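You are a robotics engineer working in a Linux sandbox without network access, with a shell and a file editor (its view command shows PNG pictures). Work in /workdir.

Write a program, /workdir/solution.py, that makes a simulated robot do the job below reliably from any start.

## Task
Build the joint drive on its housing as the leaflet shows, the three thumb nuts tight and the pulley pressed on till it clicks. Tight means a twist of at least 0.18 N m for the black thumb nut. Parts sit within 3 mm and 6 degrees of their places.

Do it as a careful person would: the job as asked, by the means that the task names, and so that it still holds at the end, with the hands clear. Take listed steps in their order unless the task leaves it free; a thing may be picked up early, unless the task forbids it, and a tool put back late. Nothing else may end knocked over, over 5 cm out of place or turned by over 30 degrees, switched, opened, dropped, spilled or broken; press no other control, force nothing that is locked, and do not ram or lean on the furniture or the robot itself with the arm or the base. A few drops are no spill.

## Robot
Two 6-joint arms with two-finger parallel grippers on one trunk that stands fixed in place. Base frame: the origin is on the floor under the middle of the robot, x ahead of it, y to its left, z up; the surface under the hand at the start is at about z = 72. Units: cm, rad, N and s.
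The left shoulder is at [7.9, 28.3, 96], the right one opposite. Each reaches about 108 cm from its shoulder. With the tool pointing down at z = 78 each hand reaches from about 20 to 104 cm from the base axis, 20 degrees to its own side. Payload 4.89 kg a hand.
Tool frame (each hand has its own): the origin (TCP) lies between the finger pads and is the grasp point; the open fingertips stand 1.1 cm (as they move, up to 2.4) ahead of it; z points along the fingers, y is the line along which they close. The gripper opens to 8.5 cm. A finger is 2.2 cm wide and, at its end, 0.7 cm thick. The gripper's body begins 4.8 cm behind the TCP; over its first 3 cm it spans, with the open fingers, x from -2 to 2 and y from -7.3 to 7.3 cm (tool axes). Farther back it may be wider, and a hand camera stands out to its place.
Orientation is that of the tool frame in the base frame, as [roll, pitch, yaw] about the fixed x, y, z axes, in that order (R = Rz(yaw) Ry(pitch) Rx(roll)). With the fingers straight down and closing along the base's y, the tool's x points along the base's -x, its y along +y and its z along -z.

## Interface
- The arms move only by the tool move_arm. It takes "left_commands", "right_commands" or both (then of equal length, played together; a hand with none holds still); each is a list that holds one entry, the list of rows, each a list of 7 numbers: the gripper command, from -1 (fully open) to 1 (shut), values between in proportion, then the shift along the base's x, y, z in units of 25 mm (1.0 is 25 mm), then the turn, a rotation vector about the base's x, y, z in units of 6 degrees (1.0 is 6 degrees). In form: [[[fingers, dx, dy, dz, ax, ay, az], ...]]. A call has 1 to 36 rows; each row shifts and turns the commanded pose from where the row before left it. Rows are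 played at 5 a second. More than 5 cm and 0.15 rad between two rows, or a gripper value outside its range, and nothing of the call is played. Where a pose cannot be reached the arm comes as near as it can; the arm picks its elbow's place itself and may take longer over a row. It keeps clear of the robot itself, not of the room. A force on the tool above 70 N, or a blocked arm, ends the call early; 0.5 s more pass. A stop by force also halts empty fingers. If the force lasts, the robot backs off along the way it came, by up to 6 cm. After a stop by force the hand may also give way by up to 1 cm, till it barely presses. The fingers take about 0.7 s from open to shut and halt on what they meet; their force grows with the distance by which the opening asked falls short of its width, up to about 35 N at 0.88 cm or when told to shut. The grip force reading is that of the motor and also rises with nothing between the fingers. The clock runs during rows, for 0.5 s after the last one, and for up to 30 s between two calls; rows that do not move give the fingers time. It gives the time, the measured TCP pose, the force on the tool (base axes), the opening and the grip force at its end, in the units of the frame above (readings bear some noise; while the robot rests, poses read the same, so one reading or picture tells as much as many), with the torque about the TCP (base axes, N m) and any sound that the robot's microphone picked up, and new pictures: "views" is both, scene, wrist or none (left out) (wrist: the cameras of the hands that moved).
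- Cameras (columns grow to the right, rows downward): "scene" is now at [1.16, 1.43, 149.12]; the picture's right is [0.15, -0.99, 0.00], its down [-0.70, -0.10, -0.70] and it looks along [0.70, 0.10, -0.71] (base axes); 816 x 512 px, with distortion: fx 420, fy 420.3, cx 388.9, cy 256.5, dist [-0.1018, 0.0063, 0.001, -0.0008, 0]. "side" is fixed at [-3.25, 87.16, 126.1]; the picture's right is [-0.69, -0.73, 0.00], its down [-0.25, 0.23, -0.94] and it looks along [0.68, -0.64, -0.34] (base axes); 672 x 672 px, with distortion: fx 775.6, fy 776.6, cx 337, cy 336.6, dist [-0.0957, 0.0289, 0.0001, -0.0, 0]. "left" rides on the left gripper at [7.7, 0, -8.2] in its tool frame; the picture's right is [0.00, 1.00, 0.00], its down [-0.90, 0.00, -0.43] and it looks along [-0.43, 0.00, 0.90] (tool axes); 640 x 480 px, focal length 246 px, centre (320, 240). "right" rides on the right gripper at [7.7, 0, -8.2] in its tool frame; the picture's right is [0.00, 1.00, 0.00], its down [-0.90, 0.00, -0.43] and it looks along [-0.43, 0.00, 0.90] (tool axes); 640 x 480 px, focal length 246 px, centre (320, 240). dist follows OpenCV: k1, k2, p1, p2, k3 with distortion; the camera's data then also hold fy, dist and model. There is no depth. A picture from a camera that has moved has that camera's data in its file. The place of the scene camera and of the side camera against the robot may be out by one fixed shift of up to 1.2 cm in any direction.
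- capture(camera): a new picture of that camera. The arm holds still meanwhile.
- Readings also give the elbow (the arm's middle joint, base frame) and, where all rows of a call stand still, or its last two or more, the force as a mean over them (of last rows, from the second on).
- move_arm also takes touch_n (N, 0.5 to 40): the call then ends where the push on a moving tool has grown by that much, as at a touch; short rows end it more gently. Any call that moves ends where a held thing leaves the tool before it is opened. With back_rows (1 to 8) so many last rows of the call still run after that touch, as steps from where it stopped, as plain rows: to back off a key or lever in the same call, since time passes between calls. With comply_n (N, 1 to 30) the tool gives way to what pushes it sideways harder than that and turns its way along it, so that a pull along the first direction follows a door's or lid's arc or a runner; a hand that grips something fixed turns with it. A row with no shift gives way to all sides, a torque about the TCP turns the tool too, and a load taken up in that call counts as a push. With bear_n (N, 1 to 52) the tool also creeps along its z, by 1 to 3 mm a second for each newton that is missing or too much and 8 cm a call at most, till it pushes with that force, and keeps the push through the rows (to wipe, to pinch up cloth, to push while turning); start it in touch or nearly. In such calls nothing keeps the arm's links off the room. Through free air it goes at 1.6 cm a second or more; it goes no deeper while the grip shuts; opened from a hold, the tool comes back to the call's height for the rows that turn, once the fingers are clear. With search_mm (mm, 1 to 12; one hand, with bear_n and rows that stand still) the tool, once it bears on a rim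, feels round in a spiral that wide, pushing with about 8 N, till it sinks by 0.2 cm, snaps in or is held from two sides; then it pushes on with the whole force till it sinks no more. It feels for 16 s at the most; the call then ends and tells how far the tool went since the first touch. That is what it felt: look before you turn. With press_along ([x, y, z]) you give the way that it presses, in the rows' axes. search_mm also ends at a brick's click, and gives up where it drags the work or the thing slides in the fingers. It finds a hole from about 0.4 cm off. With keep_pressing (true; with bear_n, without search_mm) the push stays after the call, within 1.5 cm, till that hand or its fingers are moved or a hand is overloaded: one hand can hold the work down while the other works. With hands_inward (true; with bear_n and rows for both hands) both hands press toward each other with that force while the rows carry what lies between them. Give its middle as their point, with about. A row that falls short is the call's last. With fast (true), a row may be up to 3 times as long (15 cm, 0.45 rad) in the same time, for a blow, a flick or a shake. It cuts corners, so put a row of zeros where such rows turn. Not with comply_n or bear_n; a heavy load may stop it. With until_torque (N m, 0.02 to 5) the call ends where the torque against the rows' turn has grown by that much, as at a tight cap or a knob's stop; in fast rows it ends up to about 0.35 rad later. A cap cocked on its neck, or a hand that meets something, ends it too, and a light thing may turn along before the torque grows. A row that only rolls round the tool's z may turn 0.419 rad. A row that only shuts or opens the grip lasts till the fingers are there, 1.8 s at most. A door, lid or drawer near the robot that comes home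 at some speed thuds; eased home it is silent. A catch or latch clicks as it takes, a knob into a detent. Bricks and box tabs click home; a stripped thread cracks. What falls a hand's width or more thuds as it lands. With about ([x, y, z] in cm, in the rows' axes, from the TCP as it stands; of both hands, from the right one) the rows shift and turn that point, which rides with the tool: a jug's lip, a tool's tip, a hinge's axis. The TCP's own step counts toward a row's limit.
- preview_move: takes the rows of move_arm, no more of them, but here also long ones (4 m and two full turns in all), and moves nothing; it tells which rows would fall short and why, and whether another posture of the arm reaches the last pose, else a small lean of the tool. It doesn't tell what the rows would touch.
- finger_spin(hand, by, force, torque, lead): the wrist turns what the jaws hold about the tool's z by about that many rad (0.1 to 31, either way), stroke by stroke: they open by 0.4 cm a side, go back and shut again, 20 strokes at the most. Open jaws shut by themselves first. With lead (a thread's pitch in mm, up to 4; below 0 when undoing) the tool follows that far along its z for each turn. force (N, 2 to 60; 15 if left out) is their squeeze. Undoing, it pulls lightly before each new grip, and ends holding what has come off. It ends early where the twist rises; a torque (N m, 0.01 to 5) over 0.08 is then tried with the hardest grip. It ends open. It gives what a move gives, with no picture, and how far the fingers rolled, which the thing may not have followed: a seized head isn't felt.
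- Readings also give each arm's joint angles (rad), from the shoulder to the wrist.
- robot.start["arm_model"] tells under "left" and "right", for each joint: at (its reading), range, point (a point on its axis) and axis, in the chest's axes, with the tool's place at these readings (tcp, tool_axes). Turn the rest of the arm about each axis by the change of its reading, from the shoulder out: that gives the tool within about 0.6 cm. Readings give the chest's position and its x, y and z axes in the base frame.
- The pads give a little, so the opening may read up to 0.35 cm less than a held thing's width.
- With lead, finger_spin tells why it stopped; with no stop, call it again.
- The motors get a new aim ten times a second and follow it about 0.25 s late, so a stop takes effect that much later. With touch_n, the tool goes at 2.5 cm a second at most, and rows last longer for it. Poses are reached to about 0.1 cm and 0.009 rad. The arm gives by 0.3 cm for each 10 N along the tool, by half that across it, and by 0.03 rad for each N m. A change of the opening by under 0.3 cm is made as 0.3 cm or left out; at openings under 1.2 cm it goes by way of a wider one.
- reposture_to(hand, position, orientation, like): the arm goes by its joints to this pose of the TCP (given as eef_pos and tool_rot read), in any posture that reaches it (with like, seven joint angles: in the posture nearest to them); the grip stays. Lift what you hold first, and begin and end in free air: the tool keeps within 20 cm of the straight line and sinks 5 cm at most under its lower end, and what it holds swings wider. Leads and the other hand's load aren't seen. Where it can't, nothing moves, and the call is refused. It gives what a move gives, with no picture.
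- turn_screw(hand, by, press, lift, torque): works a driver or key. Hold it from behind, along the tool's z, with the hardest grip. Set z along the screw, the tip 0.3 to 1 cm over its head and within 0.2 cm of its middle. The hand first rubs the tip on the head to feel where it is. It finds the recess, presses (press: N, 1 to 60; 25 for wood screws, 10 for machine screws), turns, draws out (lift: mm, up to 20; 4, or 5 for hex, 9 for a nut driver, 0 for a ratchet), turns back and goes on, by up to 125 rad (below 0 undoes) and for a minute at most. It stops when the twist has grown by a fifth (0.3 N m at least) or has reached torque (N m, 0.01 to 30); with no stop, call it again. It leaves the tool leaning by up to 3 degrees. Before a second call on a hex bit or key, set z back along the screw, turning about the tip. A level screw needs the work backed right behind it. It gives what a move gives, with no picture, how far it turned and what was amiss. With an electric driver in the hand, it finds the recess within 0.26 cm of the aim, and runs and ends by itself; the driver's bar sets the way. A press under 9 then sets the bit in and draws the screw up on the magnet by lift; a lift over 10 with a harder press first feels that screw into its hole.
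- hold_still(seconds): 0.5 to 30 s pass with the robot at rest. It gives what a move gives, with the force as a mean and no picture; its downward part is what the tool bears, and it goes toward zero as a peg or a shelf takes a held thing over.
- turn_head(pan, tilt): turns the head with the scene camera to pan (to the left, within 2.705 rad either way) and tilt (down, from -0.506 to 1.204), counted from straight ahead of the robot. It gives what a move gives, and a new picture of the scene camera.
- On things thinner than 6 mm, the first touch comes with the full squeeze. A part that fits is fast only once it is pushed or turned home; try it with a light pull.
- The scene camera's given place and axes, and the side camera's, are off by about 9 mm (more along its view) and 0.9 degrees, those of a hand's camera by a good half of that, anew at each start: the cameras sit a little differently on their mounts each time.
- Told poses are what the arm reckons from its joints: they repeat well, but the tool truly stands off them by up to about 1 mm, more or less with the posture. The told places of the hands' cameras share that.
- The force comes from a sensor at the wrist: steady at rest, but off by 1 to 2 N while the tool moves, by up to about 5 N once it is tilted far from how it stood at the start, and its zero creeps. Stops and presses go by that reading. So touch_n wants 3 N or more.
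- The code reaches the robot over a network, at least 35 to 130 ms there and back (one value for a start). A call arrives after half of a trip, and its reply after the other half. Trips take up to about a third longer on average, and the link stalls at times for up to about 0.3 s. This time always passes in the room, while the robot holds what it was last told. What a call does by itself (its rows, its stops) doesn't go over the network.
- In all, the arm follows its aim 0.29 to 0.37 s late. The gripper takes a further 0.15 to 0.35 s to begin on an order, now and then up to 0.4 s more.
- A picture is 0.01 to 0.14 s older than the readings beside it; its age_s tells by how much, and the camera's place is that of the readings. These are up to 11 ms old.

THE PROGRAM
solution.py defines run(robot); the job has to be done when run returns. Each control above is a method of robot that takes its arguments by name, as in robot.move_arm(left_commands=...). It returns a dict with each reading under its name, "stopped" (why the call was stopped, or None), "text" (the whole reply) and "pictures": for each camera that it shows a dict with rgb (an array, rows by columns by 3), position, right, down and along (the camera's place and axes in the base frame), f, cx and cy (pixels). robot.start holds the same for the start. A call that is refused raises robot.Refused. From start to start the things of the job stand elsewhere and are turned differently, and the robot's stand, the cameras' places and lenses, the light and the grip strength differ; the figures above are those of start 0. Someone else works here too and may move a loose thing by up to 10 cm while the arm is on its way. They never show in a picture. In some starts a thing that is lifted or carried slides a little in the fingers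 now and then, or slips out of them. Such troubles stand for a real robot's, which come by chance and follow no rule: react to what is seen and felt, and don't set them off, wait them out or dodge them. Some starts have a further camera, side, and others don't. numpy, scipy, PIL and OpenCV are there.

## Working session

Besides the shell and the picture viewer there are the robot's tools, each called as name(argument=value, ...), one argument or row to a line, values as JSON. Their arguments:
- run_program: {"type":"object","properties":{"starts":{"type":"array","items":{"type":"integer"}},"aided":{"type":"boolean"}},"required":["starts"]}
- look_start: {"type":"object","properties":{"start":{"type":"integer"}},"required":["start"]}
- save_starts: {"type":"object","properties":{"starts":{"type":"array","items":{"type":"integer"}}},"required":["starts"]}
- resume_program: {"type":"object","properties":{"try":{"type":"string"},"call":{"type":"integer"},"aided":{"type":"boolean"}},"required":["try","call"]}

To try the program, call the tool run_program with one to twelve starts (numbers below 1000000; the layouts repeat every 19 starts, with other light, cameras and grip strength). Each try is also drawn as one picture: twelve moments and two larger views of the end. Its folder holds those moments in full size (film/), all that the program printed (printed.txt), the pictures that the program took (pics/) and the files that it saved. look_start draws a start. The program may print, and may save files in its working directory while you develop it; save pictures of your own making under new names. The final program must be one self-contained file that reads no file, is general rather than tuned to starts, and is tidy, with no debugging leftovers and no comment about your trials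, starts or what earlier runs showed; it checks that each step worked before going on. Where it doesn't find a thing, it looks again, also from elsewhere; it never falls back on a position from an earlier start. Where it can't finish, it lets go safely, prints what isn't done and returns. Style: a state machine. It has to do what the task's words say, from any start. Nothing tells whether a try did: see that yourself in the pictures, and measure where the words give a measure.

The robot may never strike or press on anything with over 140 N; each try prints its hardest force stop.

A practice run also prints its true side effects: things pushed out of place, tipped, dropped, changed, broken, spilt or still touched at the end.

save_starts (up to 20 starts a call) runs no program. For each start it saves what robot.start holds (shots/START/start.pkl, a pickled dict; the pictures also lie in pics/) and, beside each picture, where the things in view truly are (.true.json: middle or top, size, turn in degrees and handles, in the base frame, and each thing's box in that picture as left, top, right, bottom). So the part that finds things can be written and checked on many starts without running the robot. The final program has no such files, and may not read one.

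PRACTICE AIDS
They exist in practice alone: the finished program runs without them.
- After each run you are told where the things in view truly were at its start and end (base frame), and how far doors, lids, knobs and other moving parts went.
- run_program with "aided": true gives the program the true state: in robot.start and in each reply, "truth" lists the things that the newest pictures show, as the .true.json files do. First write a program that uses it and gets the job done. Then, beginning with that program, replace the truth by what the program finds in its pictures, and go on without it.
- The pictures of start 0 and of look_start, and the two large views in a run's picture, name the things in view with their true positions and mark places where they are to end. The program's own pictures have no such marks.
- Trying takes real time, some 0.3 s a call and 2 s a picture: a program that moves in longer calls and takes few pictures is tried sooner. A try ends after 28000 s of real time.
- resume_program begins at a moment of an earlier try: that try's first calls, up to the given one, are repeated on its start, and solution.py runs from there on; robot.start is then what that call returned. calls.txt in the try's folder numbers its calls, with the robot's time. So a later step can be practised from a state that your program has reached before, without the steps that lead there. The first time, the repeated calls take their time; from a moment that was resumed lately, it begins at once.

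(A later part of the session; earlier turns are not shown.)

```bash
cd /workdir; cat src/60_job.py
```

```text
# ---------------------------------------------------------------- the job

SURVEY_SPOTS = ((66, 33), (66, 11), (86, 11), (86, 33))
SURVEY_SHIFTS = ((0, 0, 0), (-5, 5, -3), (-1, -6, -3), (-3, 9, 2))
VIEW_TURNS = (-1, 0, 1)
SEARCH_TURNS = (-1.6, 0, 1.6)
CALIBRATION_TURNS = ((0, 0, 1), (1.3, 0, 1), (-1.3, 0, 1), (0, 0.7, 2))
TRIAL_TWISTS = {"cam": (6, -6, 12, -12, 18, -18), "disc": (4, -4), "flange": (4, -4), "cover": (1.5, -1.5)}
SEATED_WITHIN = {"nut": 0.15, "pulley": 0.45}
OVER_PARTS = 4.5
FLAT = TAU / 8
FREE_SPIN = 5.2 * TAU
SNUG, TIGHT, TIGHT_ENOUGH = 0.1, 0.3, 0.23
MOST_SETBACKS, MOST_STATES = 8, 70


class Job:
    """The assembly as a state machine. Each state is a method that returns the next state."""

    def __init__(self, robot):
        self.robot = robot
        self.arms = [Arm(robot, "left"), Arm(robot, "right")]
        self.bench = Bench()
        self.planner = Planner(self.bench, self.arms)
        self.arm = None
        self.views = []
        self.calibrated = False
        self.surveys = 0
        self.survey_is_fresh = False
        self.drive_searched = True
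        self.setbacks = 0
        self.states = 0
        self.doubted_neighbours = False
        self.thing = None
        self.plan = None
        self.grip = None
        self.load = None
        self.seat = None
        self.misses = 0
        self.tightened = 0

    def run(self):
        state = self.survey
        while state:
            self.states += 1
            if self.setbacks > MOST_SETBACKS or self.states > MOST_STATES:
                state = self.give_up
            try:
                state = state()
            except (self.robot.Refused, ValueError, IndexError, QhullError) as error:
                for arm in self.arms:
                    arm.aim = arm.pose
                state = None if state == self.give_up else self.setback(f"{state.__name__}: {error}", self.recover)

    def setback(self, reason, state):
        """Notes what went wrong, and goes on with a state."""
        print(f"setback: {reason}")
        self.setbacks += 1
        return state

    def advance(self, news):
        """Notes that a step is done, and goes on to the next."""
        print(news)
        self.setbacks = self.states = 0
        self.survey_is_fresh = self.doubted_neighbours = False
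        self.bench.ruled_out.clear()
        return self.choose

    def steps_left(self):
        """The kinds of the parts still to mount, in the leaflet's order."""
        return [kind for kind, count in COUNTS.items() for _ in range(count)][len(self.bench.built):]

    def plan_transfer(self, preferred):
        self.plan = self.planner.transfer(self.thing, self.thing.shape.name == self.steps_left()[0], preferred)
        return self.plan

    # ------------------------------------------------------------ moves

    def travel(self, arm, goal, opening=None, floor=5.5):
        """Takes a hand, with what it holds, over the things on the bench to a stance. Tells whether it got there."""
        balls = [gripper_balls(arm.opening), gripper_balls(opening or arm.opening)]
        holding = self.load and arm is self.arm
        if holding:
            balls.append(load_balls(*self.load))
        columns = columns_of(self.bench.things(self.thing if holding else None))
        route = self.planner.route(arm, goal, np.concatenate(balls), columns, floor)
        if arm.move(*route, opening=opening, step=4.7, rest=1) == "out of reach":
            arm.move(goal, rest=1)
        return np.linalg.norm(arm.pose[:3, 3] - goal[:3]) < 0.5

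    def park(self, arm):
        if np.linalg.norm(arm.stance[:3] - arm.parking[:3]) > 1:
            self.travel(arm, arm.parking, floor=13)

    def use(self, arm):
        """Makes an arm the working one and gets the other out of its way."""
        for other in self.arms:
            if other is not arm:
                self.park(other)
        self.arm = arm

    def let_go(self, arm, rise):
        arm.set_fingers(max(arm.opening, 0.5) + RELEASE)
        arm.move(raised(arm.stance, rise), step=1.2, rest=1)
        self.load = None

    def loaded(self):
        """Whether what was picked up is still between the fingers."""
        return self.load is not None and self.arm.opening > 0.25

    def holds(self):
        """Whether the fingers stand as wide as the chosen grip."""
        return abs(self.arm.opening - self.grip.width + 0.1) < 0.4

    def measure_hold(self, view, rough):
        """The held part's pose in the hand by a view, starting from a rough pose in the base frame."""
        fit = refine([view], self.thing.shape, rough, (0.3, 0.3, 0.02, 0, 0, 0.15), spans=(4, 2, 1.5))
        DEBUG.append(("held " + self.thing.shape.name, (inv(view.tool) @ rough)[:3, 3], inv(view.tool) @ fit.pose, fit.score))
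        return Fit(inv(view.tool) @ fit.pose, fit.score)

    def lower(self, stance, start, force):
        """Feels down to a stance from some height above it. Tells how far above it the hand has come to rest."""
        self.arm.move(raised(stance, start), step=1.5, rest=1)
        self.arm.move(raised(stance, -0.45), step=0.2, touch_n=force)
        return self.arm.pose[2, 3] - stance[2]

    def stroke(self, yaw):
        """Screws the held nut down till the tool has a yaw. Tells whether the twist rose before that."""
        start = self.arm.unwound(self.arm.stance)
        angles = np.linspace(0, start[3] - yaw, 1 + math.ceil((start[3] - yaw) / 0.39))[1:]
        poses = [tool_frame(start - [0, 0, NUT_PITCH * angle / TAU, angle, 0]) for angle in angles]
        return bool(poses) and bool(self.arm.play(poses, {"until_torque": SNUG}))

    def regrip(self, spot, most_yaw):
        """Opens round a nut, goes to a spot, turns back by as many of its flats as a yaw allows and shuts again."""
        arm = self.arm
        arm.set_fingers(GRIPS["nut"].width + 1)
        yaw = arm.unwound(arm.stance)[3]
        back = FLAT * max(0, math.floor((most_yaw - yaw) / FLAT + 0.02))
        yaws = np.linspace(yaw, yaw + back, 1 + math.ceil(back / 0.4))
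        arm.play([tool_frame(np.r_[spot, angle, 0]) for angle in yaws], {})
        arm.set_fingers(0)

    def wind_up(self, idle):
        """Turns a snug nut on by small steps till it is tight or pries the fingers open. Gives the twist it bore."""
        arm, width, twist = self.arm, self.arm.opening, 0.0
        for _ in range(10):
            arm.move(arm.stance - [0, 0, 0, 0.11, 0], rest=2, until_torque=2 * TIGHT)
            twist = max(twist, arm.read("ft_torque")[2] - idle)
            if twist > TIGHT or abs(arm.opening - width) > 0.1:
                break
        return twist

    # ------------------------------------------------------------ states: finding things

    def survey(self):
        """Looks over the whole bench with both hand cameras, from other places each time."""
        dx, dy, dz = SURVEY_SHIFTS[self.surveys % len(SURVEY_SHIFTS)]
        self.surveys += 1
        self.views = []
        for arm in sorted(self.arms, key=lambda arm: arm is not self.arm):
            if self.arm:
                self.use(arm)
            for x, y in SURVEY_SPOTS:
                stance = np.array([x + dx, arm.side * (y + dy), self.bench.level + 26 + dz, 0, 0])
                self.travel(arm, stance, WIDE_OPEN, 13)
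                self.views.append((arm, arm.look()))
            self.arm = arm
        return self.recognise if self.calibrated else self.calibrate

    def calibrate(self):
        """Learns how each camera sits on its mount, and the bench's height, from views of the housing."""
        bench = self.bench
        bench.housing = bench.spot_housing([view for _, view in self.views])
        if bench.housing is None:
            return self.setback("the housing wasn't found", self.survey)
        levels = []
        for arm in sorted(self.arms, key=lambda arm: arm is not self.arm):
            self.use(arm)
            out = bench.housing[:2, 3] - arm.base[:2]
            middle = arm.base[:2] + out * min(1, 89 / np.linalg.norm(out))
            heading = arm.posture(np.r_[middle, bench.level + 14, 0, 0])[0]
            views, fits = [], []
            for turn, lean, back in CALIBRATION_TURNS:
                stance = np.r_[middle - polar(back, heading + turn), bench.level + 14, heading + turn, lean]
                self.travel(arm, stance, WIDE_OPEN, 10)
                views.append(arm.look())
                fits.append(fit_uncalibrated(views[-1], fits[0].pose if fits else bench.housing, not fits))
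            arm.correction, pose, error = calibrate(views, [fit.pose for fit in fits])
            DEBUG.append(("calibration", np.array([fit.score for fit in fits]), pose, error))
            if min(fit.score for fit in fits) < 0.4 or error > 0.4:
                arm.correction = np.eye(4)
                return self.setback("the views of the housing don't agree", self.survey)
            bench.housing = pose
            levels.append(pose[2, 3])
        bench.level = np.mean(levels)
        self.calibrated = True
        return self.recognise

    def recognise(self):
        for arm, view in self.views:
            view.correct(arm.correction)
        self.bench.recognise([view for _, view in self.views])
        self.survey_is_fresh, self.drive_searched = True, self.seat is None
        missing = [kind for kind in ("housing", *COUNTS) if self.bench.missing(kind)]
        if missing and (missing[0] == "housing" or self.setbacks < 2):
            return self.setback(f"not found: {', '.join(missing)}", self.survey)
        return self.choose

    def choose(self):
        """Picks the next step, and the part and the arm for it. Setting a thing down needs a fresh survey."""
        bench, steps = self.bench, self.steps_left()
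        if "nut" not in steps and self.tightened < COUNTS["nut"]:
            return self.tighten
        if not steps:
            return self.finish
        if bench.missing(steps[0]) and not self.drive_searched:
            return self.search_drive
        if not bench.built and not self.planner.workable(bench.housing[:2, 3]):
            things = [Thing(SHAPES["housing"], bench.housing)]
        else:
            things = [thing for thing in bench.loose if thing.shape.kind == steps[0]]
        hand = self.arm.stance[:2] if self.arm else bench.housing[:2, 3]
        side = self.arm.side if self.arm else 0
        things.sort(key=lambda thing: np.linalg.norm(thing.pose[:2, 3] - hand) - side * thing.pose[1, 3])
        if steps[0] == "nut":
            # Each mounted nut makes it harder to get at what stands beside the drive.
            things.sort(key=lambda thing: np.linalg.norm(thing.pose[:2, 3] - bench.housing[:2, 3]))
        in_the_way = [other for thing in things for other in sorted(bench.loose, key=lambda other: apart(thing, other))
                      if 0 < apart(thing, other) < thing.shape.radius + other.shape.radius + 3]
        for thing in things + in_the_way:
            self.thing = thing
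            if self.plan_transfer(self.arm):
                return self.look if self.plan.direct or self.survey_is_fresh else self.survey
        bench.ruled_out.clear()
        return self.setback(f"no {steps[0]} was found that can be taken", self.survey)

    def search_drive(self):
        """Looks at the drive from three sides for a part that may have fallen onto it."""
        bench, kind = self.bench, self.steps_left()[0]
        self.drive_searched = True
        views = [self.overview(turn, 0) for turn in SEARCH_TURNS]
        bench.follow_housing(views)
        thing = bench.find_fallen(views, kind)
        if not thing:
            return self.choose
        seat = bench.seat_of(thing)
        if seat is not None and kind not in SEATED_WITHIN:
            bench.built.append((thing.shape, seat))
            return self.advance(f"{kind} mounted: it fell into its seat")
        self.thing = thing
        bench.replace(None, thing)
        self.plan = self.planner.transfer(self.thing, False, self.arm)
        if not self.plan:
            return self.setback(f"the {kind} on the drive can't be taken", self.choose)
        self.use(self.plan.arm)
        return self.pick

    def look(self):
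        """Looks at the chosen thing from near, and at what stands round it."""
        bench, arm, name = self.bench, self.plan.arm, self.thing.shape.name
        self.use(arm)
        viewpoint = self.planner.viewpoint(arm, self.thing, VIEW_TURNS[self.surveys % len(VIEW_TURNS)])
        if not viewpoint or not self.travel(arm, viewpoint.stance, WIDE_OPEN):
            return self.setback(f"no view of the {name}", self.survey)
        view = arm.look()
        standing = upright(*self.thing.pose[:2, 3], bench.level, yaw_of(self.thing.pose))
        margin, seen = identify(Thing(self.thing.shape, standing), [view], bench.things(self.thing), 0.45)
        if margin < 0:
            bench.ruled_out.append(self.thing)
            return self.setback(f"the {name} isn't where it was", self.survey)
        bench.replace(self.thing, seen)
        self.thing = seen
        near = [thing for thing in bench.loose if 0 < apart(thing, seen) < 16]
        if not self.doubted_neighbours and not all(bench.still_there(view, thing) for thing in near):
            self.doubted_neighbours = True
            return self.setback(f"something near the {name} has moved", self.survey)
        if not self.plan_transfer(arm):
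            return self.setback(f"the {name} can't be taken", self.survey)
        return self.pick if self.plan.arm is arm else self.look

    # ------------------------------------------------------------ states: moving parts

    def pick(self):
        arm, grasp, shape = self.arm, self.plan.grasp, self.thing.shape
        self.grip = grasp.grip
        above = shape.height - self.grip.height + 1.2
        if not self.travel(arm, raised(grasp.stance, above), grasp.opening):
            return self.setback(f"the hand didn't get to the {shape.name}", self.recover)
        arm.move(grasp.stance, step=0.5, touch_n=6)
        if arm.pose[2, 3] > grasp.stance[2] + 0.25:
            arm.move(raised(arm.stance, above), step=1.2)
            return self.setback(f"the fingers met something at the {shape.name}", self.survey)
        arm.set_fingers(0)
        if not self.holds():
            self.let_go(arm, above)
            return self.setback(f"the {shape.name} isn't between the fingers", self.survey)
        view = arm.look()
        rough = inv(view.tool) @ self.thing.pose
        rough[1, 3] = 0
        fit = self.measure_hold(view, view.tool @ rough)
        hold = fit.pose if fit.score > 0.5 else rough
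        self.load = Thing(grasp.load.shape, hold @ inv(self.thing.pose) @ tool_frame(grasp.stance) @ grasp.load.pose)
        self.misses = 0
        return self.carry if self.plan.direct else self.set_down

    def set_down(self):
        """Stands the held thing on a free spot that both arms reach, or else puts it back."""
        arm, bench, name = self.arm, self.bench, self.thing.shape.name
        staging = self.planner.staging(arm, self.thing, self.load, self.grip.width)
        stance = staging.stance if staging else self.plan.grasp.stance
        thing = Thing(self.load.shape, staging.target) if staging else self.thing
        self.travel(arm, raised(stance, OVER_PARTS), floor=OVER_PARTS)
        if not self.loaded():
            return self.setback(f"the {name} slipped out of the fingers", self.recover)
        if not arm.move(raised(stance, 1.2), step=0.5, touch_n=6):
            arm.move(raised(stance, -0.6), step=0.2, touch_n=5)
        if arm.pose[2, 3] > stance[2] + 0.3 and not bench.blocked:
            bench.blocked.append(fixture(bench.level, thing.pose[None, :2, 3], thing.shape.radius + 2, 2.5))
            return self.setback(f"the {name} met something before it stood", self.set_down)
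        self.let_go(arm, thing.shape.height - GRIPS[thing.shape.name].height + 1.5)
        bench.replace(self.thing, thing)
        if not staging:
            return self.setback(f"no free spot for the {name}", self.survey)
        return self.survey if bench.blocked else self.choose

    def carry(self):
        """Brings the held part over a free seat."""
        arm, shape = self.arm, self.thing.shape
        options = self.planner.seatings(self.thing, self.load.pose)
        placing = best_of(self.planner.for_arm(arm, options, arm.unwound(arm.stance)[3]))
        if not placing:
            return self.setback(f"this hand can't seat the {shape.name}", self.set_down)
        self.seat = placing.target
        top = max([STUD_TOP] + [seat[2, 3] + part.height for part, seat in self.bench.built])
        arrived = self.travel(arm, raised(placing.stance, max(3.3, top + 0.9 - self.seat[2, 3])), floor=OVER_PARTS)
        if not self.holds():
            return self.setback(f"the {shape.name} slipped out of the fingers", self.recover)
        return self.align if arrived else self.setback(f"the {shape.name} didn't get to its seat", self.set_down)

    def align(self):
        """Sees in one picture where the housing stands and how the part sits in the hand."""
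        arm, bench, shape = self.arm, self.bench, self.thing.shape
        view = arm.look()
        fit = self.measure_hold(view, view.tool @ self.load.pose)
        change = inv(self.load.pose) @ fit.pose
        if fit.score < 0.45 or np.linalg.norm(change[:3, 3]) > 0.09:
            return self.setback(f"the {shape.name} has slid in the fingers", self.set_down)
        self.load = Thing(shape, self.load.pose @ upright(*change[:3, 3] / 2, yaw_of(change) / 2))
        before = bench.housing
        if not bench.follow_housing([view], [Thing(shape, view.tool @ self.load.pose)]):
            return self.setback("the housing isn't where it was", self.set_down)
        return self.carry if np.linalg.norm(bench.housing[:2, 3] - before[:2, 3]) > 1.0 else self.insert

    def insert(self):
        """Lowers the part into its seat by touch; where it meets a rim, it tries small twists and then feels round."""
        arm, kind = self.arm, self.thing.shape.kind
        limit, start = SEATED_WITHIN.get(kind, 0.17), 2.0
        for attempt, twist in enumerate(np.radians((0, *TRIAL_TWISTS.get(kind, ()), 0))):
            seat = upright(0, 0, 0, twist) @ self.seat if kind == "cam" else self.seat @ upright(0, 0, 0, twist)
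            stance = stance_for(self.bench.housing @ seat, self.load.pose)
            if attempt:
                arm.move(raised(arm.stance, 0.35))
            height = self.lower(stance, start, 10 if attempt else 7)
            DEBUG.append(("insert " + kind, np.degrees([twist]), seat, height))
            start = height + 0.35
            if height < limit or not self.holds():
                break
        else:
            arm.move(rest=3, bear_n=10, search_mm=3)
            height = arm.pose[2, 3] - stance[2]
            DEBUG.append(("search " + kind, np.array([0]), seat, height))
        if not self.holds():
            return self.setback(f"the {kind} slipped out of the fingers", self.recover)
        if height < limit:
            return {"nut": self.spin, "pulley": self.press}.get(kind, self.release)
        arm.move(raised(arm.stance, 2.5), step=0.8)
        self.misses += 1
        return self.setback(f"the {kind} didn't go in", self.carry if self.misses < 2 else self.set_down)

    def spin(self):
        """Runs the nut down its stud, short of its seat, where the housing would turn along."""
        arm, turned = self.arm, 0.0
        heading = arm.posture(arm.stance)[0]
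        start = np.r_[(arm.pose @ self.load.pose)[:2, 3], arm.pose[2, 3] + 0.1]
        for _ in range(8):
            yaw = arm.unwound(arm.stance)[3]
            snug = self.stroke(max(heading - WRIST_RANGE, yaw - (FREE_SPIN - turned)))
            turned += yaw - arm.unwound(arm.stance)[3]
            if snug or turned > FREE_SPIN - FLAT or not self.holds():
                break
            self.regrip(start - [0, 0, NUT_PITCH * turned / TAU], heading + WRIST_RANGE)
        yaw = arm.stance[3] + TAU / 16 - yaw_of(self.bench.housing)
        self.seat = upright(*self.seat[:2, 3], NUT_SEAT + 0.08, yaw)
        return self.release

    def press(self):
        """Pushes the pulley home on the flange's tip."""
        arm, home = self.arm, stance_for(self.bench.housing @ self.seat, self.load.pose)[2]
        for force in (28, 36, 44):
            arm.move(rest=10, bear_n=force)
            DEBUG.append(("press", np.array([force]), self.seat, arm.pose[2, 3] - home))
            if "snap" in arm.reading["text"] or "click" in arm.reading["text"]:
                return self.release
        if arm.pose[2, 3] < home + 0.08:
            return self.release
        return self.setback("the pulley didn't click", self.press)

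    def release(self):
        """Lets go of the seated part and sees that it has stayed."""
        arm, bench, shape = self.arm, self.bench, self.thing.shape
        self.let_go(arm, 4.5)
        bench.replace(self.thing, None)
        bench.built.append((shape, self.seat))
        if not self.sits(len(bench.built) - 1, arm.look()) and not self.sits(len(bench.built) - 1, self.overview()):
            bench.built.pop()
            return self.setback(f"the {shape.name} isn't on its seat", self.survey)
        return self.advance(f"{shape.name} mounted")

    def sits(self, index, view):
        """Whether a view shows a mounted part on its seat."""
        bench = self.bench
        bench.follow_housing([view])
        mounted = bench.mounted()
        shape, pose = mounted.pop(index)
        others = mounted + [Thing(SHAPES["housing"], bench.housing)]
        if shape.kind == "nut":
            pose = sweep(view, shape, pose, 0, others, shape.symmetry)
        fit = refine([view], shape, pose, (0.2, 0.2, 0, 0, 0, 0.1), others, spans=(4, 2, 1.5))
        DEBUG.append(("sits " + shape.name, np.array([0]), inv(pose) @ fit.pose, fit.score))
        return fit.score > 0.4 and np.linalg.norm(fit.pose[:2, 3] - pose[:2, 3]) < 0.3

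    def overview(self, turn=0.0, most_ahead=7):
        """A view of the drive from above."""
        arm, bench = self.arm, self.bench
        yaw = arm.posture(np.r_[bench.housing[:3, 3], 0, 0])[0] + turn
        for ahead in most_ahead - np.array((0, 3, 7, 11)):
            stance = np.r_[bench.housing[:2, 3] + polar(ahead, yaw), bench.level + 17, yaw, 0]
            if arm.reaches(stance):
                break
        self.travel(arm, stance, WIDE_OPEN)
        return arm.look()

    def tighten(self):
        """Turns the next nut tight while the other hand holds the drive down."""
        bench = self.bench
        index = [k for k, (shape, _) in enumerate(bench.built) if shape.kind == "nut"][self.tightened]
        bracing = self.planner.bracing(bench.mounted()[index])
        if not bracing:
            return self.setback("the drive can't be held while the nut is turned", self.survey)
        arm, holder = bracing.worker, bracing.holder
        self.use(arm)
        self.travel(arm, raised(grasp_stance(bench.mounted()[index], bracing.most_yaw - FLAT / 2), 4.5), 3.8)
        view = arm.look()
        before = bench.housing
        if not bench.follow_housing([view]):
            return self.setback("the housing isn't where it was", self.survey)
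        if np.abs(apply(bench.housing, PLACES["nut"]) - apply(before, PLACES["nut"])).max() > 0.7:
            return self.setback("the housing has shifted", self.tighten)
        shape, pose = bench.mounted()[index]
        fit = refine([view], shape, sweep(view, shape, pose, 0, period=shape.symmetry), (0.1, 0.1, 0.05, 0, 0, 0.2))
        DEBUG.append(("tighten nut", np.array([0]), inv(pose) @ fit.pose, fit.score))
        if fit.score < 0.4:
            return self.setback("the nut wasn't seen on its stud", self.survey)
        yaw = bracing.most_yaw - (bracing.most_yaw - yaw_of(fit.pose) - TAU / 16) % FLAT
        stance = grasp_stance(Thing(shape, pose), yaw)
        arm.move(raised(stance, 2), rest=1)
        arm.move(stance, step=0.5, touch_n=6)
        idle = arm.read("ft_torque")[2]
        arm.set_fingers(0)
        self.grip = GRIPS["nut"]
        twist = 0.0
        rest = np.r_[apply(bench.housing @ inv(before), bracing.stance[:3]), bracing.stance[3:]]
        if self.holds() and self.hold_down(holder, rest):
            for _ in range(10):
                snug = self.stroke(bracing.least_yaw)
                self.regrip(stance[:3], bracing.most_yaw)
                if snug and self.holds():
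                    twist = self.wind_up(idle)
                if twist > TIGHT_ENOUGH or not self.holds():
                    break
        arm.set_fingers(GRIPS["nut"].width + 1.2)
        self.withdraw(holder)
        arm.move(raised(arm.stance, 4.5), step=1.2)
        if twist <= TIGHT_ENOUGH:
            return self.setback("the nut didn't get tight", self.tighten)
        bench.built[index] = shape, upright(*bench.built[index][1][:2, 3], NUT_SEAT)
        self.tightened += 1
        return self.advance(f"nut tightened to {twist:.2f} N m")

    def hold_down(self, holder, stance):
        """Brings shut fingers in from the side and presses them on a nut's top. Tells whether they found it."""
        if not self.travel(holder, stance + np.r_[polar(-10, stance[3]), 5, 0, 0], 0.0, 12):
            return False
        holder.move(raised(stance, 1.5), step=2, rest=1)
        holder.move(raised(stance, -0.6), step=0.2, touch_n=4)
        DEBUG.append(("hold", np.array([0]), holder.pose, holder.pose[2, 3] - stance[2]))
        if abs(holder.pose[2, 3] - stance[2]) > 0.45:
            return False
        holder.move(rest=4, bear_n=18, press_along=[0, 0, -1], keep_pressing=True)
        return True

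    def withdraw(self, holder):
        if np.linalg.norm(holder.stance[:3] - holder.parking[:3]) > 1:
            holder.move(raised(holder.stance, 2), holder.stance + np.r_[polar(-10, holder.stance[3]), 5, 0, 0], step=2)
            self.park(holder)

    # ------------------------------------------------------------ states: ending

    def recover(self):
        """Empties the hand and gets it clear, to look at everything anew."""
        if self.loaded():
            return self.set_down
        if self.arm:
            self.let_go(self.arm, 4)
        return self.survey

    def finish(self):
        """Sees that the parts on top are still in place, and takes the hands away."""
        view = self.overview()
        amiss = [shape.name for k, (shape, _) in enumerate(self.bench.built)
                 if shape.kind in ("cover", "nut", "pulley") and not self.sits(k, view)]
        self.park(self.arm)
        print(f"not seen in place at the end: {', '.join(amiss)}" if amiss else "the joint drive is built")

    def give_up(self):
        if self.loaded():
            self.set_down()
        for arm in self.arms:
            if np.linalg.norm(arm.stance[:3] - arm.parking[:3]) > 1:
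                self.let_go(arm, 4)
                self.park(arm)
        print(f"not done: mounting {', '.join(self.steps_left()) or 'nothing'}; "
              f"tightening {COUNTS['nut'] - self.tightened} nuts")


def run(robot):
    Job(robot).run()
```

```bash
cd /workdir; cat src/00_head.py src/40_arm.py; cat my/drops.py; cat devrun.py; cat my/t33.py; cat my/t34.py
```

```text
"""Builds the joint drive on its housing.

Both hand cameras survey the bench and are calibrated on the housing. Then, in the leaflet's order, each part is looked
at from near, picked up, lined up with its seat in one picture, lowered by touch and checked in another picture. The
nuts are run down, and tightened while the other hand holds the drive; the pulley is pressed till it clicks. A thing
that has slid in the fingers, has fallen over or is out of one arm's reach is first stood on a free spot. A part that
is missing is looked for anew, on the bench and on the drive.

Lengths are in cm and angles in rad. Poses are 4 x 4 matrices; a part's origin is the middle of its foot.
"""
import itertools
import math
from collections import namedtuple

import cv2
import numpy as np
from numpy.linalg import inv
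from scipy import ndimage
from scipy.optimize import least_squares
from scipy.spatial import ConvexHull, QhullError
from scipy.spatial.transform import Rotation
from scipy.stats import theilslopes

TAU = 2 * math.pi


# ---------------------------------------------------------------- the arms

WIDE_OPEN = 8.5
WRIST_RANGE = 2.9
ROW_UNITS = np.repeat([2.5, math.radians(6)], 3)


class Arm:
    """One arm with its gripper and camera. It keeps track of the commanded pose, since rows are relative."""

    def __init__(self, robot, name):
        self.robot, self.name, self.reading = robot, name, robot.start
        model = robot.start["arm_model"][name]
        joints, tcp = np.array(model["point"]), np.array(model["tcp"])
        self.base = joints[0] + robot.start["chest position"]
        self.side_step = (tcp - joints[0]) @ model["axis"][1]
        self.span = sum(np.linalg.norm(np.cross(joints[b] - joints[a], model["axis"][1])) for a, b in ((1, 3), (3, 4)))
        self.wrist_link = abs((tcp - joints[5]) @ model["axis"][5])
        self.tool_length = abs((tcp - joints[5]) @ model["axis"][6])
        self.aim = self.pose
        self.asked_opening = WIDE_OPEN
        self.mounts = []
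        self.correction = np.eye(4)
        self.side = math.copysign(1, self.base[1])
        self.parking = np.array([43, 52 * self.side, 100, 0, 0])

    def read(self, key):
        return np.array(self.reading[f"{self.name}_{key}"], float)

    @property
    def pose(self):
        return frame(self.read("eef_pos"), Rotation.from_euler("xyz", self.read("tool_rot")).as_rotvec())

    @property
    def stance(self):
        return stance_of(self.aim)

    @property
    def opening(self):
        return float(self.read("opening"))

    def posture(self, stance):
        """The arm's heading, the reach it has to spare and the wrist's roll at a stance."""
        tool = tool_frame(stance)
        wrist = tool[:3, 3] - self.tool_length * tool[:3, 2] - self.base
        out = max(math.hypot(wrist[0], wrist[1]), abs(self.side_step))
        heading = math.atan2(wrist[1], wrist[0]) - math.asin(self.side_step / out)
        link = unit(np.cross(tool[:3, 2], [-math.sin(heading), math.cos(heading), 0]))
        elbow_span = math.sqrt(max(0.0, ((wrist - self.wrist_link * link) ** 2).sum() - self.side_step ** 2))
        return heading, self.span - elbow_span, math.atan2(link @ tool[:3, 1], -link @ tool[:3, 0])

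    def reaches(self, stance, spare=0.7):
        """Whether the arm can take a stance, well clear of the other hand at its parking place."""
        heading, left_over, roll = self.posture(stance)
        return (spare < left_over < 52 and max(abs(roll), abs(wrap(stance[3] - heading))) < WRIST_RANGE
                and np.linalg.norm(stance[:2] - self.parking[:2] * [1, -1]) > 24)

    def unwound(self, stance):
        """The stance with its yaw counted the way round that the wrist can turn."""
        heading = self.posture(stance)[0]
        return np.array([*stance[:3], heading + wrap(stance[3] - heading), stance[4]])

    def move(self, *stances, opening=None, step=4.5, rest=0, **options):
        """Goes through stances in rows of at most step cm, then rests for some rows. Tells why it stopped, if so."""
        if opening is not None:
            self.asked_opening = min(opening, WIDE_OPEN)
        path, here = [], self.unwound(self.stance)
        for there in map(self.unwound, stances):
            leg = there - here
            count = max(1, math.ceil(max(np.linalg.norm(leg[:3]) / step, np.linalg.norm(leg[3:]) / 0.14)))
            path += [tool_frame(here + leg * k / count) for k in range(1, count + 1)]
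            here = there
        path += [path[-1] if path else self.aim] * rest
        for first in range(0, len(path), 36):
            stopped = self.play(path[first:first + 36], options)
            if stopped:
                return stopped
        return None

    def play(self, poses, options):
        """Plays one row to each pose, and notes where that leaves the commanded pose. Tells why it stopped, if so."""
        poses = [self.aim] + poses
        fingers = float(1 - 2 * self.asked_opening / WIDE_OPEN)
        rows = [[fingers, *(step_between(a, b) / ROW_UNITS).tolist()] for a, b in zip(poses, poses[1:])]
        self.reading = self.robot.move_arm(**{f"{self.name}_commands": [rows]}, **options)
        stopped = self.reading["stopped"] or ("out of reach" if "out of reach" in self.reading["text"] else None)
        self.aim = poses[-1]
        if stopped and "as far along as the tool got" in stopped:
            self.aim = self.nearest_on(poses)
        elif stopped or "bear_n" in options:
            self.aim = self.pose
        elif np.linalg.norm(self.read("contact_force")) < 2.5:
            gap = step_between(self.aim, self.pose)
            self.aim = stepped(self.aim, gap * (1.0 if np.linalg.norm(gap[:3]) > 0.25 else 0.2))
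        return stopped

    def nearest_on(self, poses):
        """The pose on a played path where the tool has come to rest."""
        here, options = self.pose, []
        for a, b in zip(poses, poses[1:]):
            leg, gap = step_between(a, b), step_between(a, here)
            share = np.clip(gap @ leg / max(leg @ leg, 1e-9), 0, 1)
            options.append((np.linalg.norm(gap - share * leg), stepped(a, share * leg)))
        return min(options, key=lambda option: option[0])[1]

    def set_fingers(self, opening):
        """Opens or shuts the fingers and waits till they are there."""
        return self.move(opening=opening, rest=1)

    def look(self):
        """Takes a picture. The camera's told place on the tool is averaged over all pictures, against the noise."""
        picture = self.robot.capture(camera=self.name)["pictures"][self.name]
        self.mounts.append(inv(self.pose) @ camera_pose(picture))
        return View(picture, mean_pose(self.mounts), self.opening, self.correction)
"""Development only: lets parts fall over the housing, to practise the recovery."""
import sys; sys.path.insert(0,'/workdir')
import pickle, numpy as np, drive, devrun, json
from drive import *
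class Done(Exception): pass
FULL={'cam':'brass cam','bearing':'ball bearing','disc':'orange lobed disc','pin':'steel pin','flange':'blue output flange','cover':'white cover','nut':'black thumb nut','pulley':'red pulley'}
def start(robot):
    cfg=json.load(open('/workdir/my/drops.json')); devrun.MAXREAL=cfg['real']
    key=np.array(robot.start['left_eef_pos'],float)
    s=next(int(s) for s in cfg['plans'] if np.allclose(key,pickle.load(open(f'/workdir/shots/{s}/start.pkl','rb'))['left_eef_pos'],atol=.1))
    todo=dict(cfg['plans'][str(s)]); rng=np.random.default_rng(s+cfg['seed']); skip=set(); st={'fails':0}
    carry,search,choose,left=Job.carry,Job.search_drive,Job.choose,Job.steps_left
    def steps_left(self):
        L=[k for k,c in COUNTS.items() for _ in range(c)]
        for sh,_ in self.bench.built: L.remove(sh.kind)
        return [k for k in L if k not in skip]
    def mycarry(self):
        nxt=carry(self); kind=self.thing.shape.kind
        if nxt!=self.align: return nxt
        if not todo.get(kind):
            if kind in('nut','pulley'):
                skip.add(kind); self.tightened=3
                return self.set_down
            return nxt
        todo[kind]-=1; arm=self.arm; st['fails']=0
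        off=np.zeros(5) if rng.random()<cfg['straight'] else np.r_[polar(rng.uniform(.2,cfg['off']),rng.uniform(0,TAU)),0,rng.normal(0,.15),0]
        if kind=='nut' or kind=='pin':
            if off.any(): off[:2]=(self.bench.housing[:2,3]-arm.stance[:2])*rng.uniform(.1,.8)+off[:2]*.5
        if off.any() and arm.reaches(arm.stance+off): arm.move(arm.stance+off,rest=1)
        devrun.log('DROP',kind,off.round(2)); arm.set_fingers(arm.opening+1.5); arm.move(rest=4)
        self.load=None; self.bench.replace(self.thing,None); self.setbacks=self.states=0
        return self.search_drive
    def mysearch(self):
        kind=self.steps_left()[0]; nxt=search(self); R=self.robot; H=self.bench.housing
        for t in R.truth or []:
            if t['name']==FULL[kind] and not any(np.linalg.norm(x.pose[:2,3]-t['centre'][:2])<.4 for x in self.bench.mounted()[:-1 if nxt==self.choose and self.steps_left()[:1]!=[kind] else None] if x.shape.kind==kind) and np.linalg.norm(t['centre'][:2]-H[:2,3])<9:
                devrun.log('TRUTH',kind,t['centre'],'rel',apply(inv(H),t['centre']).round(1),'tilt',t['tilt'],'z',t['foot_top_z'],'->',nxt.__name__)
        if nxt==self.choose and self.bench.missing(kind)>0:
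            st['fails']+=1
            if st['fails']==1: return self.survey
            if kind=='pin' and any(t.shape.kind=='pin' for t in self.bench.loose): return nxt
            if kind=='nut' and any(t.shape.kind=='nut' for t in self.bench.loose): return nxt
            raise Done()
        return nxt
    def mychoose(self):
        if 'nut' in self.steps_left()[:1] and not todo.get('nut'): skip.add('nut'); self.tightened=3
        if not any(todo.get(k) for k in self.steps_left()) and not any(self.bench.missing(k)>0 for k in self.steps_left()[:1]) and self.steps_left()[:1]!=[self.thing and self.thing.shape.kind]: raise Done()
        if not self.steps_left(): raise Done()
        return choose(self)
    mysearch.__name__='search_drive'
    Job.carry,Job.search_drive,Job.choose,Job.steps_left=mycarry,mysearch,mychoose,steps_left
    devrun.start(robot)
"""Development harness: logs every call, keeps the views and the states."""
import pickle, time, sys, math, traceback, numpy as np, cv2
import drive
from drive import *
np.set_printoptions(precision=2,suppress=True,linewidth=220)
LOG=None; MAXCALLS=850; MAXREAL=5400
def log(*a): print(*a,file=LOG,flush=True)
def desc(P): return '%.2f %.2f %.2f y%.1f'%(*P[:3,3],math.degrees(yaw_of(P)))
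class Logged:
    def __init__(s,robot):
        s.r=robot; s.start=robot.start; s.Refused=robot.Refused; s.n=0; s.truth=robot.start.get('truth'); s.last=robot.start; s.pic=None; s.t0=time.time()
    def __getattr__(s,name):
        def f(**k):
            if s.n>MAXCALLS or time.time()-s.t0>MAXREAL: raise RuntimeError('dev limit')
            o=getattr(s.r,name)(**k); s.n+=1
            if o.get('truth'): s.truth=o['truth']
            if name=='capture': s.pic=o['pictures'][k['camera']]
            elif 't' in o:
                s.last=o
                h=k.get('hand') or ('left' if 'left_commands' in k else 'right')
                extra=[l for l in o['text'].split('\n') if not l.startswith(('left_','right_','chest','head','t:','left joints','right joints'))]
                opts={a:b for a,b in k.items() if not a.endswith('_commands') and a!='hand'}
                rows=k.get(h+'_commands')
                log(f"  #{s.n} t{o['t']} {h[0]} n{len(rows[0]) if rows else ''} {opts or ''}",o[h+'_eef_pos'],'yaw %.1f'%((np.degrees(o[h+'_tool_rot'][2])+360)%360-180),'F',o[h+'_contact_force'],'T',o[h+'_ft_torque'][2],'w',o[h+'_opening'],' | '.join(e.replace("the force on the tool changed by as much as was asked; the commanded pose now lies on the row's line, as far along as the tool got",'TOUCH') for e in extra))
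            return o
        return f
class Debug(list):
    def append(s,e): log('    >',e[0],np.asarray(e[1]),desc(e[2]),'%.2f'%e[3])
def start(robot,resume=None,state=None):
    global LOG
    LOG=open('log.txt','w'); R=Logged(robot); drive.DEBUG=Debug(); job=Job(R); cur=['start']
    look=Arm.look
    def mylook(arm):
        v=look(arm); ok,png=cv2.imencode('.jpg' if False else '.png',R.pic['rgb'].astype(np.uint8)); name=job.thing.shape.name.replace(' ','') if job.thing else 'none'
        f=f'{R.n:04d}_{cur[0]}_{name}.vw'
        pickle.dump(dict(png=png,told=v.told,tool=v.tool,f=v.focal,c=v.centre,opening=v.opening,correction=arm.correction,arm=arm.name,pose=arm.pose,aim=arm.aim,truth=R.truth,in_hand=job.load and job.load.pose,H=job.bench.housing,level=job.bench.level,built=[(a.name,b) for a,b in job.bench.built],loose=[(a.name,b) for a,b in job.bench.loose]),open(f,'wb'))
        log('   ',f,'tool-eef',(inv(arm.pose)@v.tool)[:3,3],'aim-eef',(arm.aim-arm.pose)[:3,3]); return v
    Arm.look=mylook
    def myprint(*a): log('PRINT',*a); 
    drive.print=myprint
    def wrapstate(name):
        fn=getattr(Job,name)
        def g(self):
            g.__name__=name; cur[0]=name; log(f'== {name} (after call {R.n}) real {time.time()-R.t0:.0f} at {time.strftime("%H:%M")}',job.thing.shape.name if job.thing else '')
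            if name in('choose','survey','tighten','carry','set_down'):
                d={k:v for k,v in job.__dict__.items() if k not in('robot','views','planner','arms','arm','plan')}
                d['_arms']=[(a.correction,a.aim,a.asked_opening) for a in job.arms]; d['_arm']=job.arm and job.arms.index(job.arm); d['_n']=R.n
                pickle.dump(d,open(f'state_{R.n:04d}_{name}.pkl','wb'))
            return fn(self)
        g.__name__=name; setattr(Job,name,g)
    for name in STATES:
        if hasattr(Job,name): wrapstate(name)
    if resume:
        d=pickle.load(open(resume,'rb'))
        for a,x in zip(job.arms,d.pop('_arms')): a.correction,a.aim,a.asked_opening=x
        k=d.pop('_arm'); job.arm=None if k is None else job.arms[k]; R.n=d.pop('_n'); job.__dict__.update(d); job.planner.bench=job.bench
        first=getattr(job,state or resume.rsplit('_',1)[1][:-4]); sv=job.survey; 
        def once():
            del job.survey; return first
        job.survey=once
    t0=time.time()
    try: job.run()
    except Exception: log(traceback.format_exc()); print(traceback.format_exc()[-160:])
    L=open('log.txt').read().split('\n'); P=[l[6:] for l in L if l.startswith('PRINT')]
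    print('t',R.last['t'],'real %.0f'%(time.time()-t0),'calls',R.n,'|',' | '.join(p for p in P if not p.endswith("mounted"))[-500:])
STATES='search_drive survey calibrate recognise choose look pick set_down carry align insert spin press release tighten recover finish give_up inspect'.split()
from dv import *
import re,multiprocessing as mp
def one(d):
    fs=sorted(glob.glob(d+'/0*.vw')); seq=[]; Hy=None
    for f in fs:
        n=os.path.basename(f)
        if not ('release' in n or 'finish' in n or 'tighten' in n): continue
        m=load(f)
        if not m['truth']: return None
        T={t['name']:t for t in m['truth']}
        if 'drive housing' in T and 'brass cam' in T and T['brass cam']['centre'][2]>77:
            k='yaw'
            e=round((T['brass cam'][k]-T['drive housing'][k]+180)%360-180,1)
            if not seq or abs(e-seq[-1][1])>1.1: seq.append((n[5:-3].replace('release_',''),e))
    log=open(d+'/log.txt').read()
    ins=re.findall(r'> insert cam \[ *(-?[\d.]+)',log)
    return d[5:],ins,seq,'DROP cam' in log
if __name__=='__main__':
    with mp.Pool(2) as p:
        for r in p.imap(one,[d for d in sorted(glob.glob('runs/02[2-9]_*')+glob.glob('runs/03[01]_*')) if os.path.exists(d+'/log.txt')]):
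            if r and r[2]: print(r[0],'twists',' '.join(r[1]),'|',' '.join(f'{a}:{b}' for a,b in r[2]),'DROP'*r[3])
from dv import *
import re,multiprocessing as mp
w=lambda a:(a+180)%360-180
def T(m,n): return next((t for t in m['truth'] if t['name']==n),None)
def one(d):
    if 'DROP cam' in open(d+'/log.txt').read(): return
    L=lambda p:sorted(glob.glob(d+f'/0*_{p}_cam.vw'))
    if not L('release') : return
    look,pick,al,rel=[loadview(L(p)[-1 if p!='release' else 0]) for p in('look','pick','align','release')]
    if not al.meta['truth']: return
    m=pick.meta; cam=SHAPES['cam']; c0=[p for n,p in m['loose'] if n=='cam'][0]; deg=math.degrees
    e_look=w(deg(yaw_of(c0))-T(look.meta,'brass cam')['yaw'])
    P=al.tool@al.meta['in_hand']; t=T(al.meta,'brass cam')['yaw']; e_pick=w(deg(yaw_of(P))-t)
    f=refine([al],cam,P,(.3,.3,.02,0,0,.15),spans=(4,2,1.5)); e_al=w(deg(yaw_of(f.pose))-t)
    H=rel.meta['H']; h0=T(al.meta,'drive housing')['yaw']; h1=T(rel.meta,'drive housing')['yaw']; c1=T(rel.meta,'brass cam')['yaw']
    e_h=w(deg(yaw_of(H))-h0)
    log=open(d+'/log.txt').read(); ins=re.findall(r'> insert cam \[ *(-?[\d.]+)\].* (-?[\d.]+)\n',log)
    return d[5:],e_look,e_pick,e_al,e_h,w(h1-h0),w(c1-h1),len(ins),float(ins[0][1]),rel.meta['arm']
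if __name__=='__main__':
    R=[]
    with mp.Pool(2) as p:
        for r in p.imap(one,[d for d in sorted(glob.glob('runs/02[5-9]_*')+glob.glob('runs/03[01]_*')) if os.path.exists(d+'/log.txt')]):
            if r: R.append(r[1:7]); print('%-14s look %5.1f pick %5.1f align %5.1f | H %5.1f dH %3.0f | end %3.0f n%d h%.2f %s'%r)
    R=np.array(R); print(R.mean(0),R.std(0))
```

```bash
cd /workdir; time python3 my/t34.py 2>&1 | tail -90; grep -n '"cam"' src/*.py
```

```text
025_start57    look  -3.1 pick  -2.9 align  -0.6 | H   0.1 dH   0 | end   1 n1 h0.07 left
025_start63    look  -1.9 pick   0.3 align   2.2 | H   0.5 dH   0 | end   0 n1 h0.01 left
025_start65    look   2.6 pick   0.4 align  -1.2 | H   0.5 dH  -3 | end   1 n8 h0.93 right
025_start67    look  -2.7 pick  -6.2 align  -4.5 | H  -0.1 dH   0 | end   5 n1 h-0.09 right
025_start69    look   0.2 pick   0.2 align   0.4 | H  -0.4 dH   0 | end  -1 n1 h0.01 left
025_start70    look   0.3 pick   2.3 align   0.8 | H   0.3 dH   0 | end  -1 n1 h0.07 left
025_start71    look  -1.3 pick  -0.4 align  -0.9 | H  -0.2 dH   0 | end   0 n1 h0.01 right
025_start72    look  -4.4 pick  -4.1 align  -4.1 | H   0.3 dH   0 | end   5 n1 h0.06 left
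025_start73    look   2.7 pick  -1.1 align   1.4 | H   0.3 dH   0 | end   0 n1 h0.08 left
025_start74    look   3.0 pick   1.2 align   0.1 | H  -0.1 dH  -2 | end  -3 n8 h0.87 right
025_start75    look   2.5 pick   3.0 align   0.8 | H   0.1 dH   0 | end  -2 n1 h0.02 left
026_start68    look  -2.2 pick   2.0 align   0.5 | H  -0.3 dH   0 | end   5 n2 h0.97 left
026_start76    look   1.8 pick   1.2 align   3.4 | H   0.1 dH   0 | end  -2 n1 h0.03 left
026_start82    look  -4.0 pick  -0.7 align  -5.1 | H  -0.5 dH   0 | end   3 n1 h0.01 left
026_start84    look   2.4 pick   0.0 align  -0.1 | H   0.3 dH   0 | end   0 n1 h-0.04 right
026_start86    look   1.6 pick   1.3 align   0.8 | H  -0.3 dH   0 | end  -2 n1 h-0.01 right
026_start88    look   3.3 pick   3.7 align   1.4 | H  -0.5 dH   0 | end  -3 n1 h-0.02 left
026_start89    look  -0.8 pick   0.1 align  -0.7 | H   0.5 dH   0 | end   1 n1 h0.06 left
026_start90    look   0.7 pick   0.6 align  -0.4 | H   0.3 dH   0 | end   6 n2 h0.94 right
026_start91    look  -2.9 pick  -2.5 align  -3.6 | H   0.1 dH   0 | end   3 n1 h0.01 left
026_start92    look  -0.6 pick   1.8 align   0.0 | H  -0.6 dH   0 | end  -2 n1 h0.03 left
026_start93    look   1.5 pick   1.1 align  -2.8 | H  -0.2 dH   0 | end   7 n2 h0.99 right
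026_start94    look  -6.0 pick  -4.2 align  -1.4 | H  -0.1 dH   0 | end   3 n1 h-0.06 right
029_start1007  look  -0.4 pick  -1.0 align   1.5 | H   0.1 dH   0 | end   0 n1 h-0.07 left
029_start12    look   4.4 pick   3.6 align  -0.5 | H  -0.6 dH   0 | end   3 n2 h1.02 right
029_start5     look  -1.3 pick -11.7 align  -3.6 | H   0.0 dH  10 | end   0 n8 h1.07 left
030_start10    look  -0.2 pick  -0.5 align  -0.2 | H  -0.4 dH   0 | end   0 n1 h-0.07 right
030_start13    look  -0.4 pick  -0.6 align   0.6 | H   0.6 dH   0 | end   6 n2 h0.99 left
030_start14    look   2.7 pick   0.8 align  -1.3 | H   0.1 dH   0 | end   6 n2 h0.89 right
030_start15    look   0.6 pick   0.3 align   1.1 | H   0.3 dH   0 | end   0 n1 h0.06 left
030_start16    look   2.1 pick   6.8 align   2.5 | H   0.1 dH   0 | end  -5 n1 h0.06 left
030_start17    look   1.8 pick  -3.4 align  -0.8 | H   0.1 dH   0 | end   3 n1 h0.00 right
030_start18    look  -2.0 pick  -2.0 align  -0.2 | H   0.5 dH   0 | end   2 n9 h0.94 left
030_start6     look  -2.4 pick   0.5 align   0.7 | H  -0.6 dH   7 | end   0 n8 h0.88 right
030_start9     look   1.6 pick  -1.4 align   0.7 | H   0.0 dH   0 | end   6 n2 h0.99 right
031_start10    look  -2.7 pick  -0.7 align  -1.3 | H  -0.4 dH   0 | end   1 n1 h-0.04 right
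031_start13    look  -0.2 pick   0.8 align   0.9 | H   0.7 dH   0 | end   0 n1 h0.03 left
031_start14    look   1.7 pick  -0.5 align   0.1 | H  -0.8 dH   0 | end  -1 n1 h-0.07 right
031_start15    look   0.5 pick   0.5 align   1.9 | H   0.2 dH   0 | end  -1 n1 h0.02 left
031_start16    look   3.7 pick  -4.5 align  -2.4 | H   0.1 dH   0 | end   4 n1 h0.10 left
031_start17    look   3.0 pick  -6.1 align  -5.4 | H   0.0 dH   0 | end   5 n1 h-0.01 right
031_start18    look   2.8 pick   2.4 align   4.5 | H   0.1 dH   0 | end  -3 n1 h-0.01 left
031_start6     look  -1.9 pick  -1.5 align   0.0 | H  -0.4 dH   0 | end   0 n1 h-0.08 right
031_start7     look   1.3 pick  -0.1 align   0.7 | H  -0.5 dH   0 | end   0 n1 h0.06 left
031_start9     look  -1.8 pick  -2.6 align  -1.5 | H  -0.1 dH  11 | end   0 n8 h0.94 left
[ 0.127 -0.531 -0.355 -0.017  0.511  1.111] [2.415 3.013 2.094 0.356 2.455 2.9  ]
src/20_shapes.py:18:    "cam": [np.array([THROW, 0, PLATE])],
src/20_shapes.py:142:    return Shape("cam", walls, [(0, 0, 0.96, 0, 0.95)])
src/35_bench.py:28:    "cam": Looks("brass", 0.8, 0.9, 0.4, 0.3),
src/50_plan.py:10:    "cam": Grip(1.92, 0.2, turns(24), (0,)),
src/50_plan.py:26:               for name in ("cam", "bearing", "flange", "cover", "nut", "pulley")}
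src/60_job.py:10:TRIAL_TWISTS = {"cam": (6, -6, 12, -12, 18, -18), "disc": (4, -4), "flange": (4, -4), "cover": (1.5, -1.5)}
src/60_job.py:362:            seat = upright(0, 0, 0, twist) @ self.seat if kind == "cam" else self.seat @ upright(0, 0, 0, twist)
real	0m2.115s
user	0m2.997s
sys	0m0.623s
```

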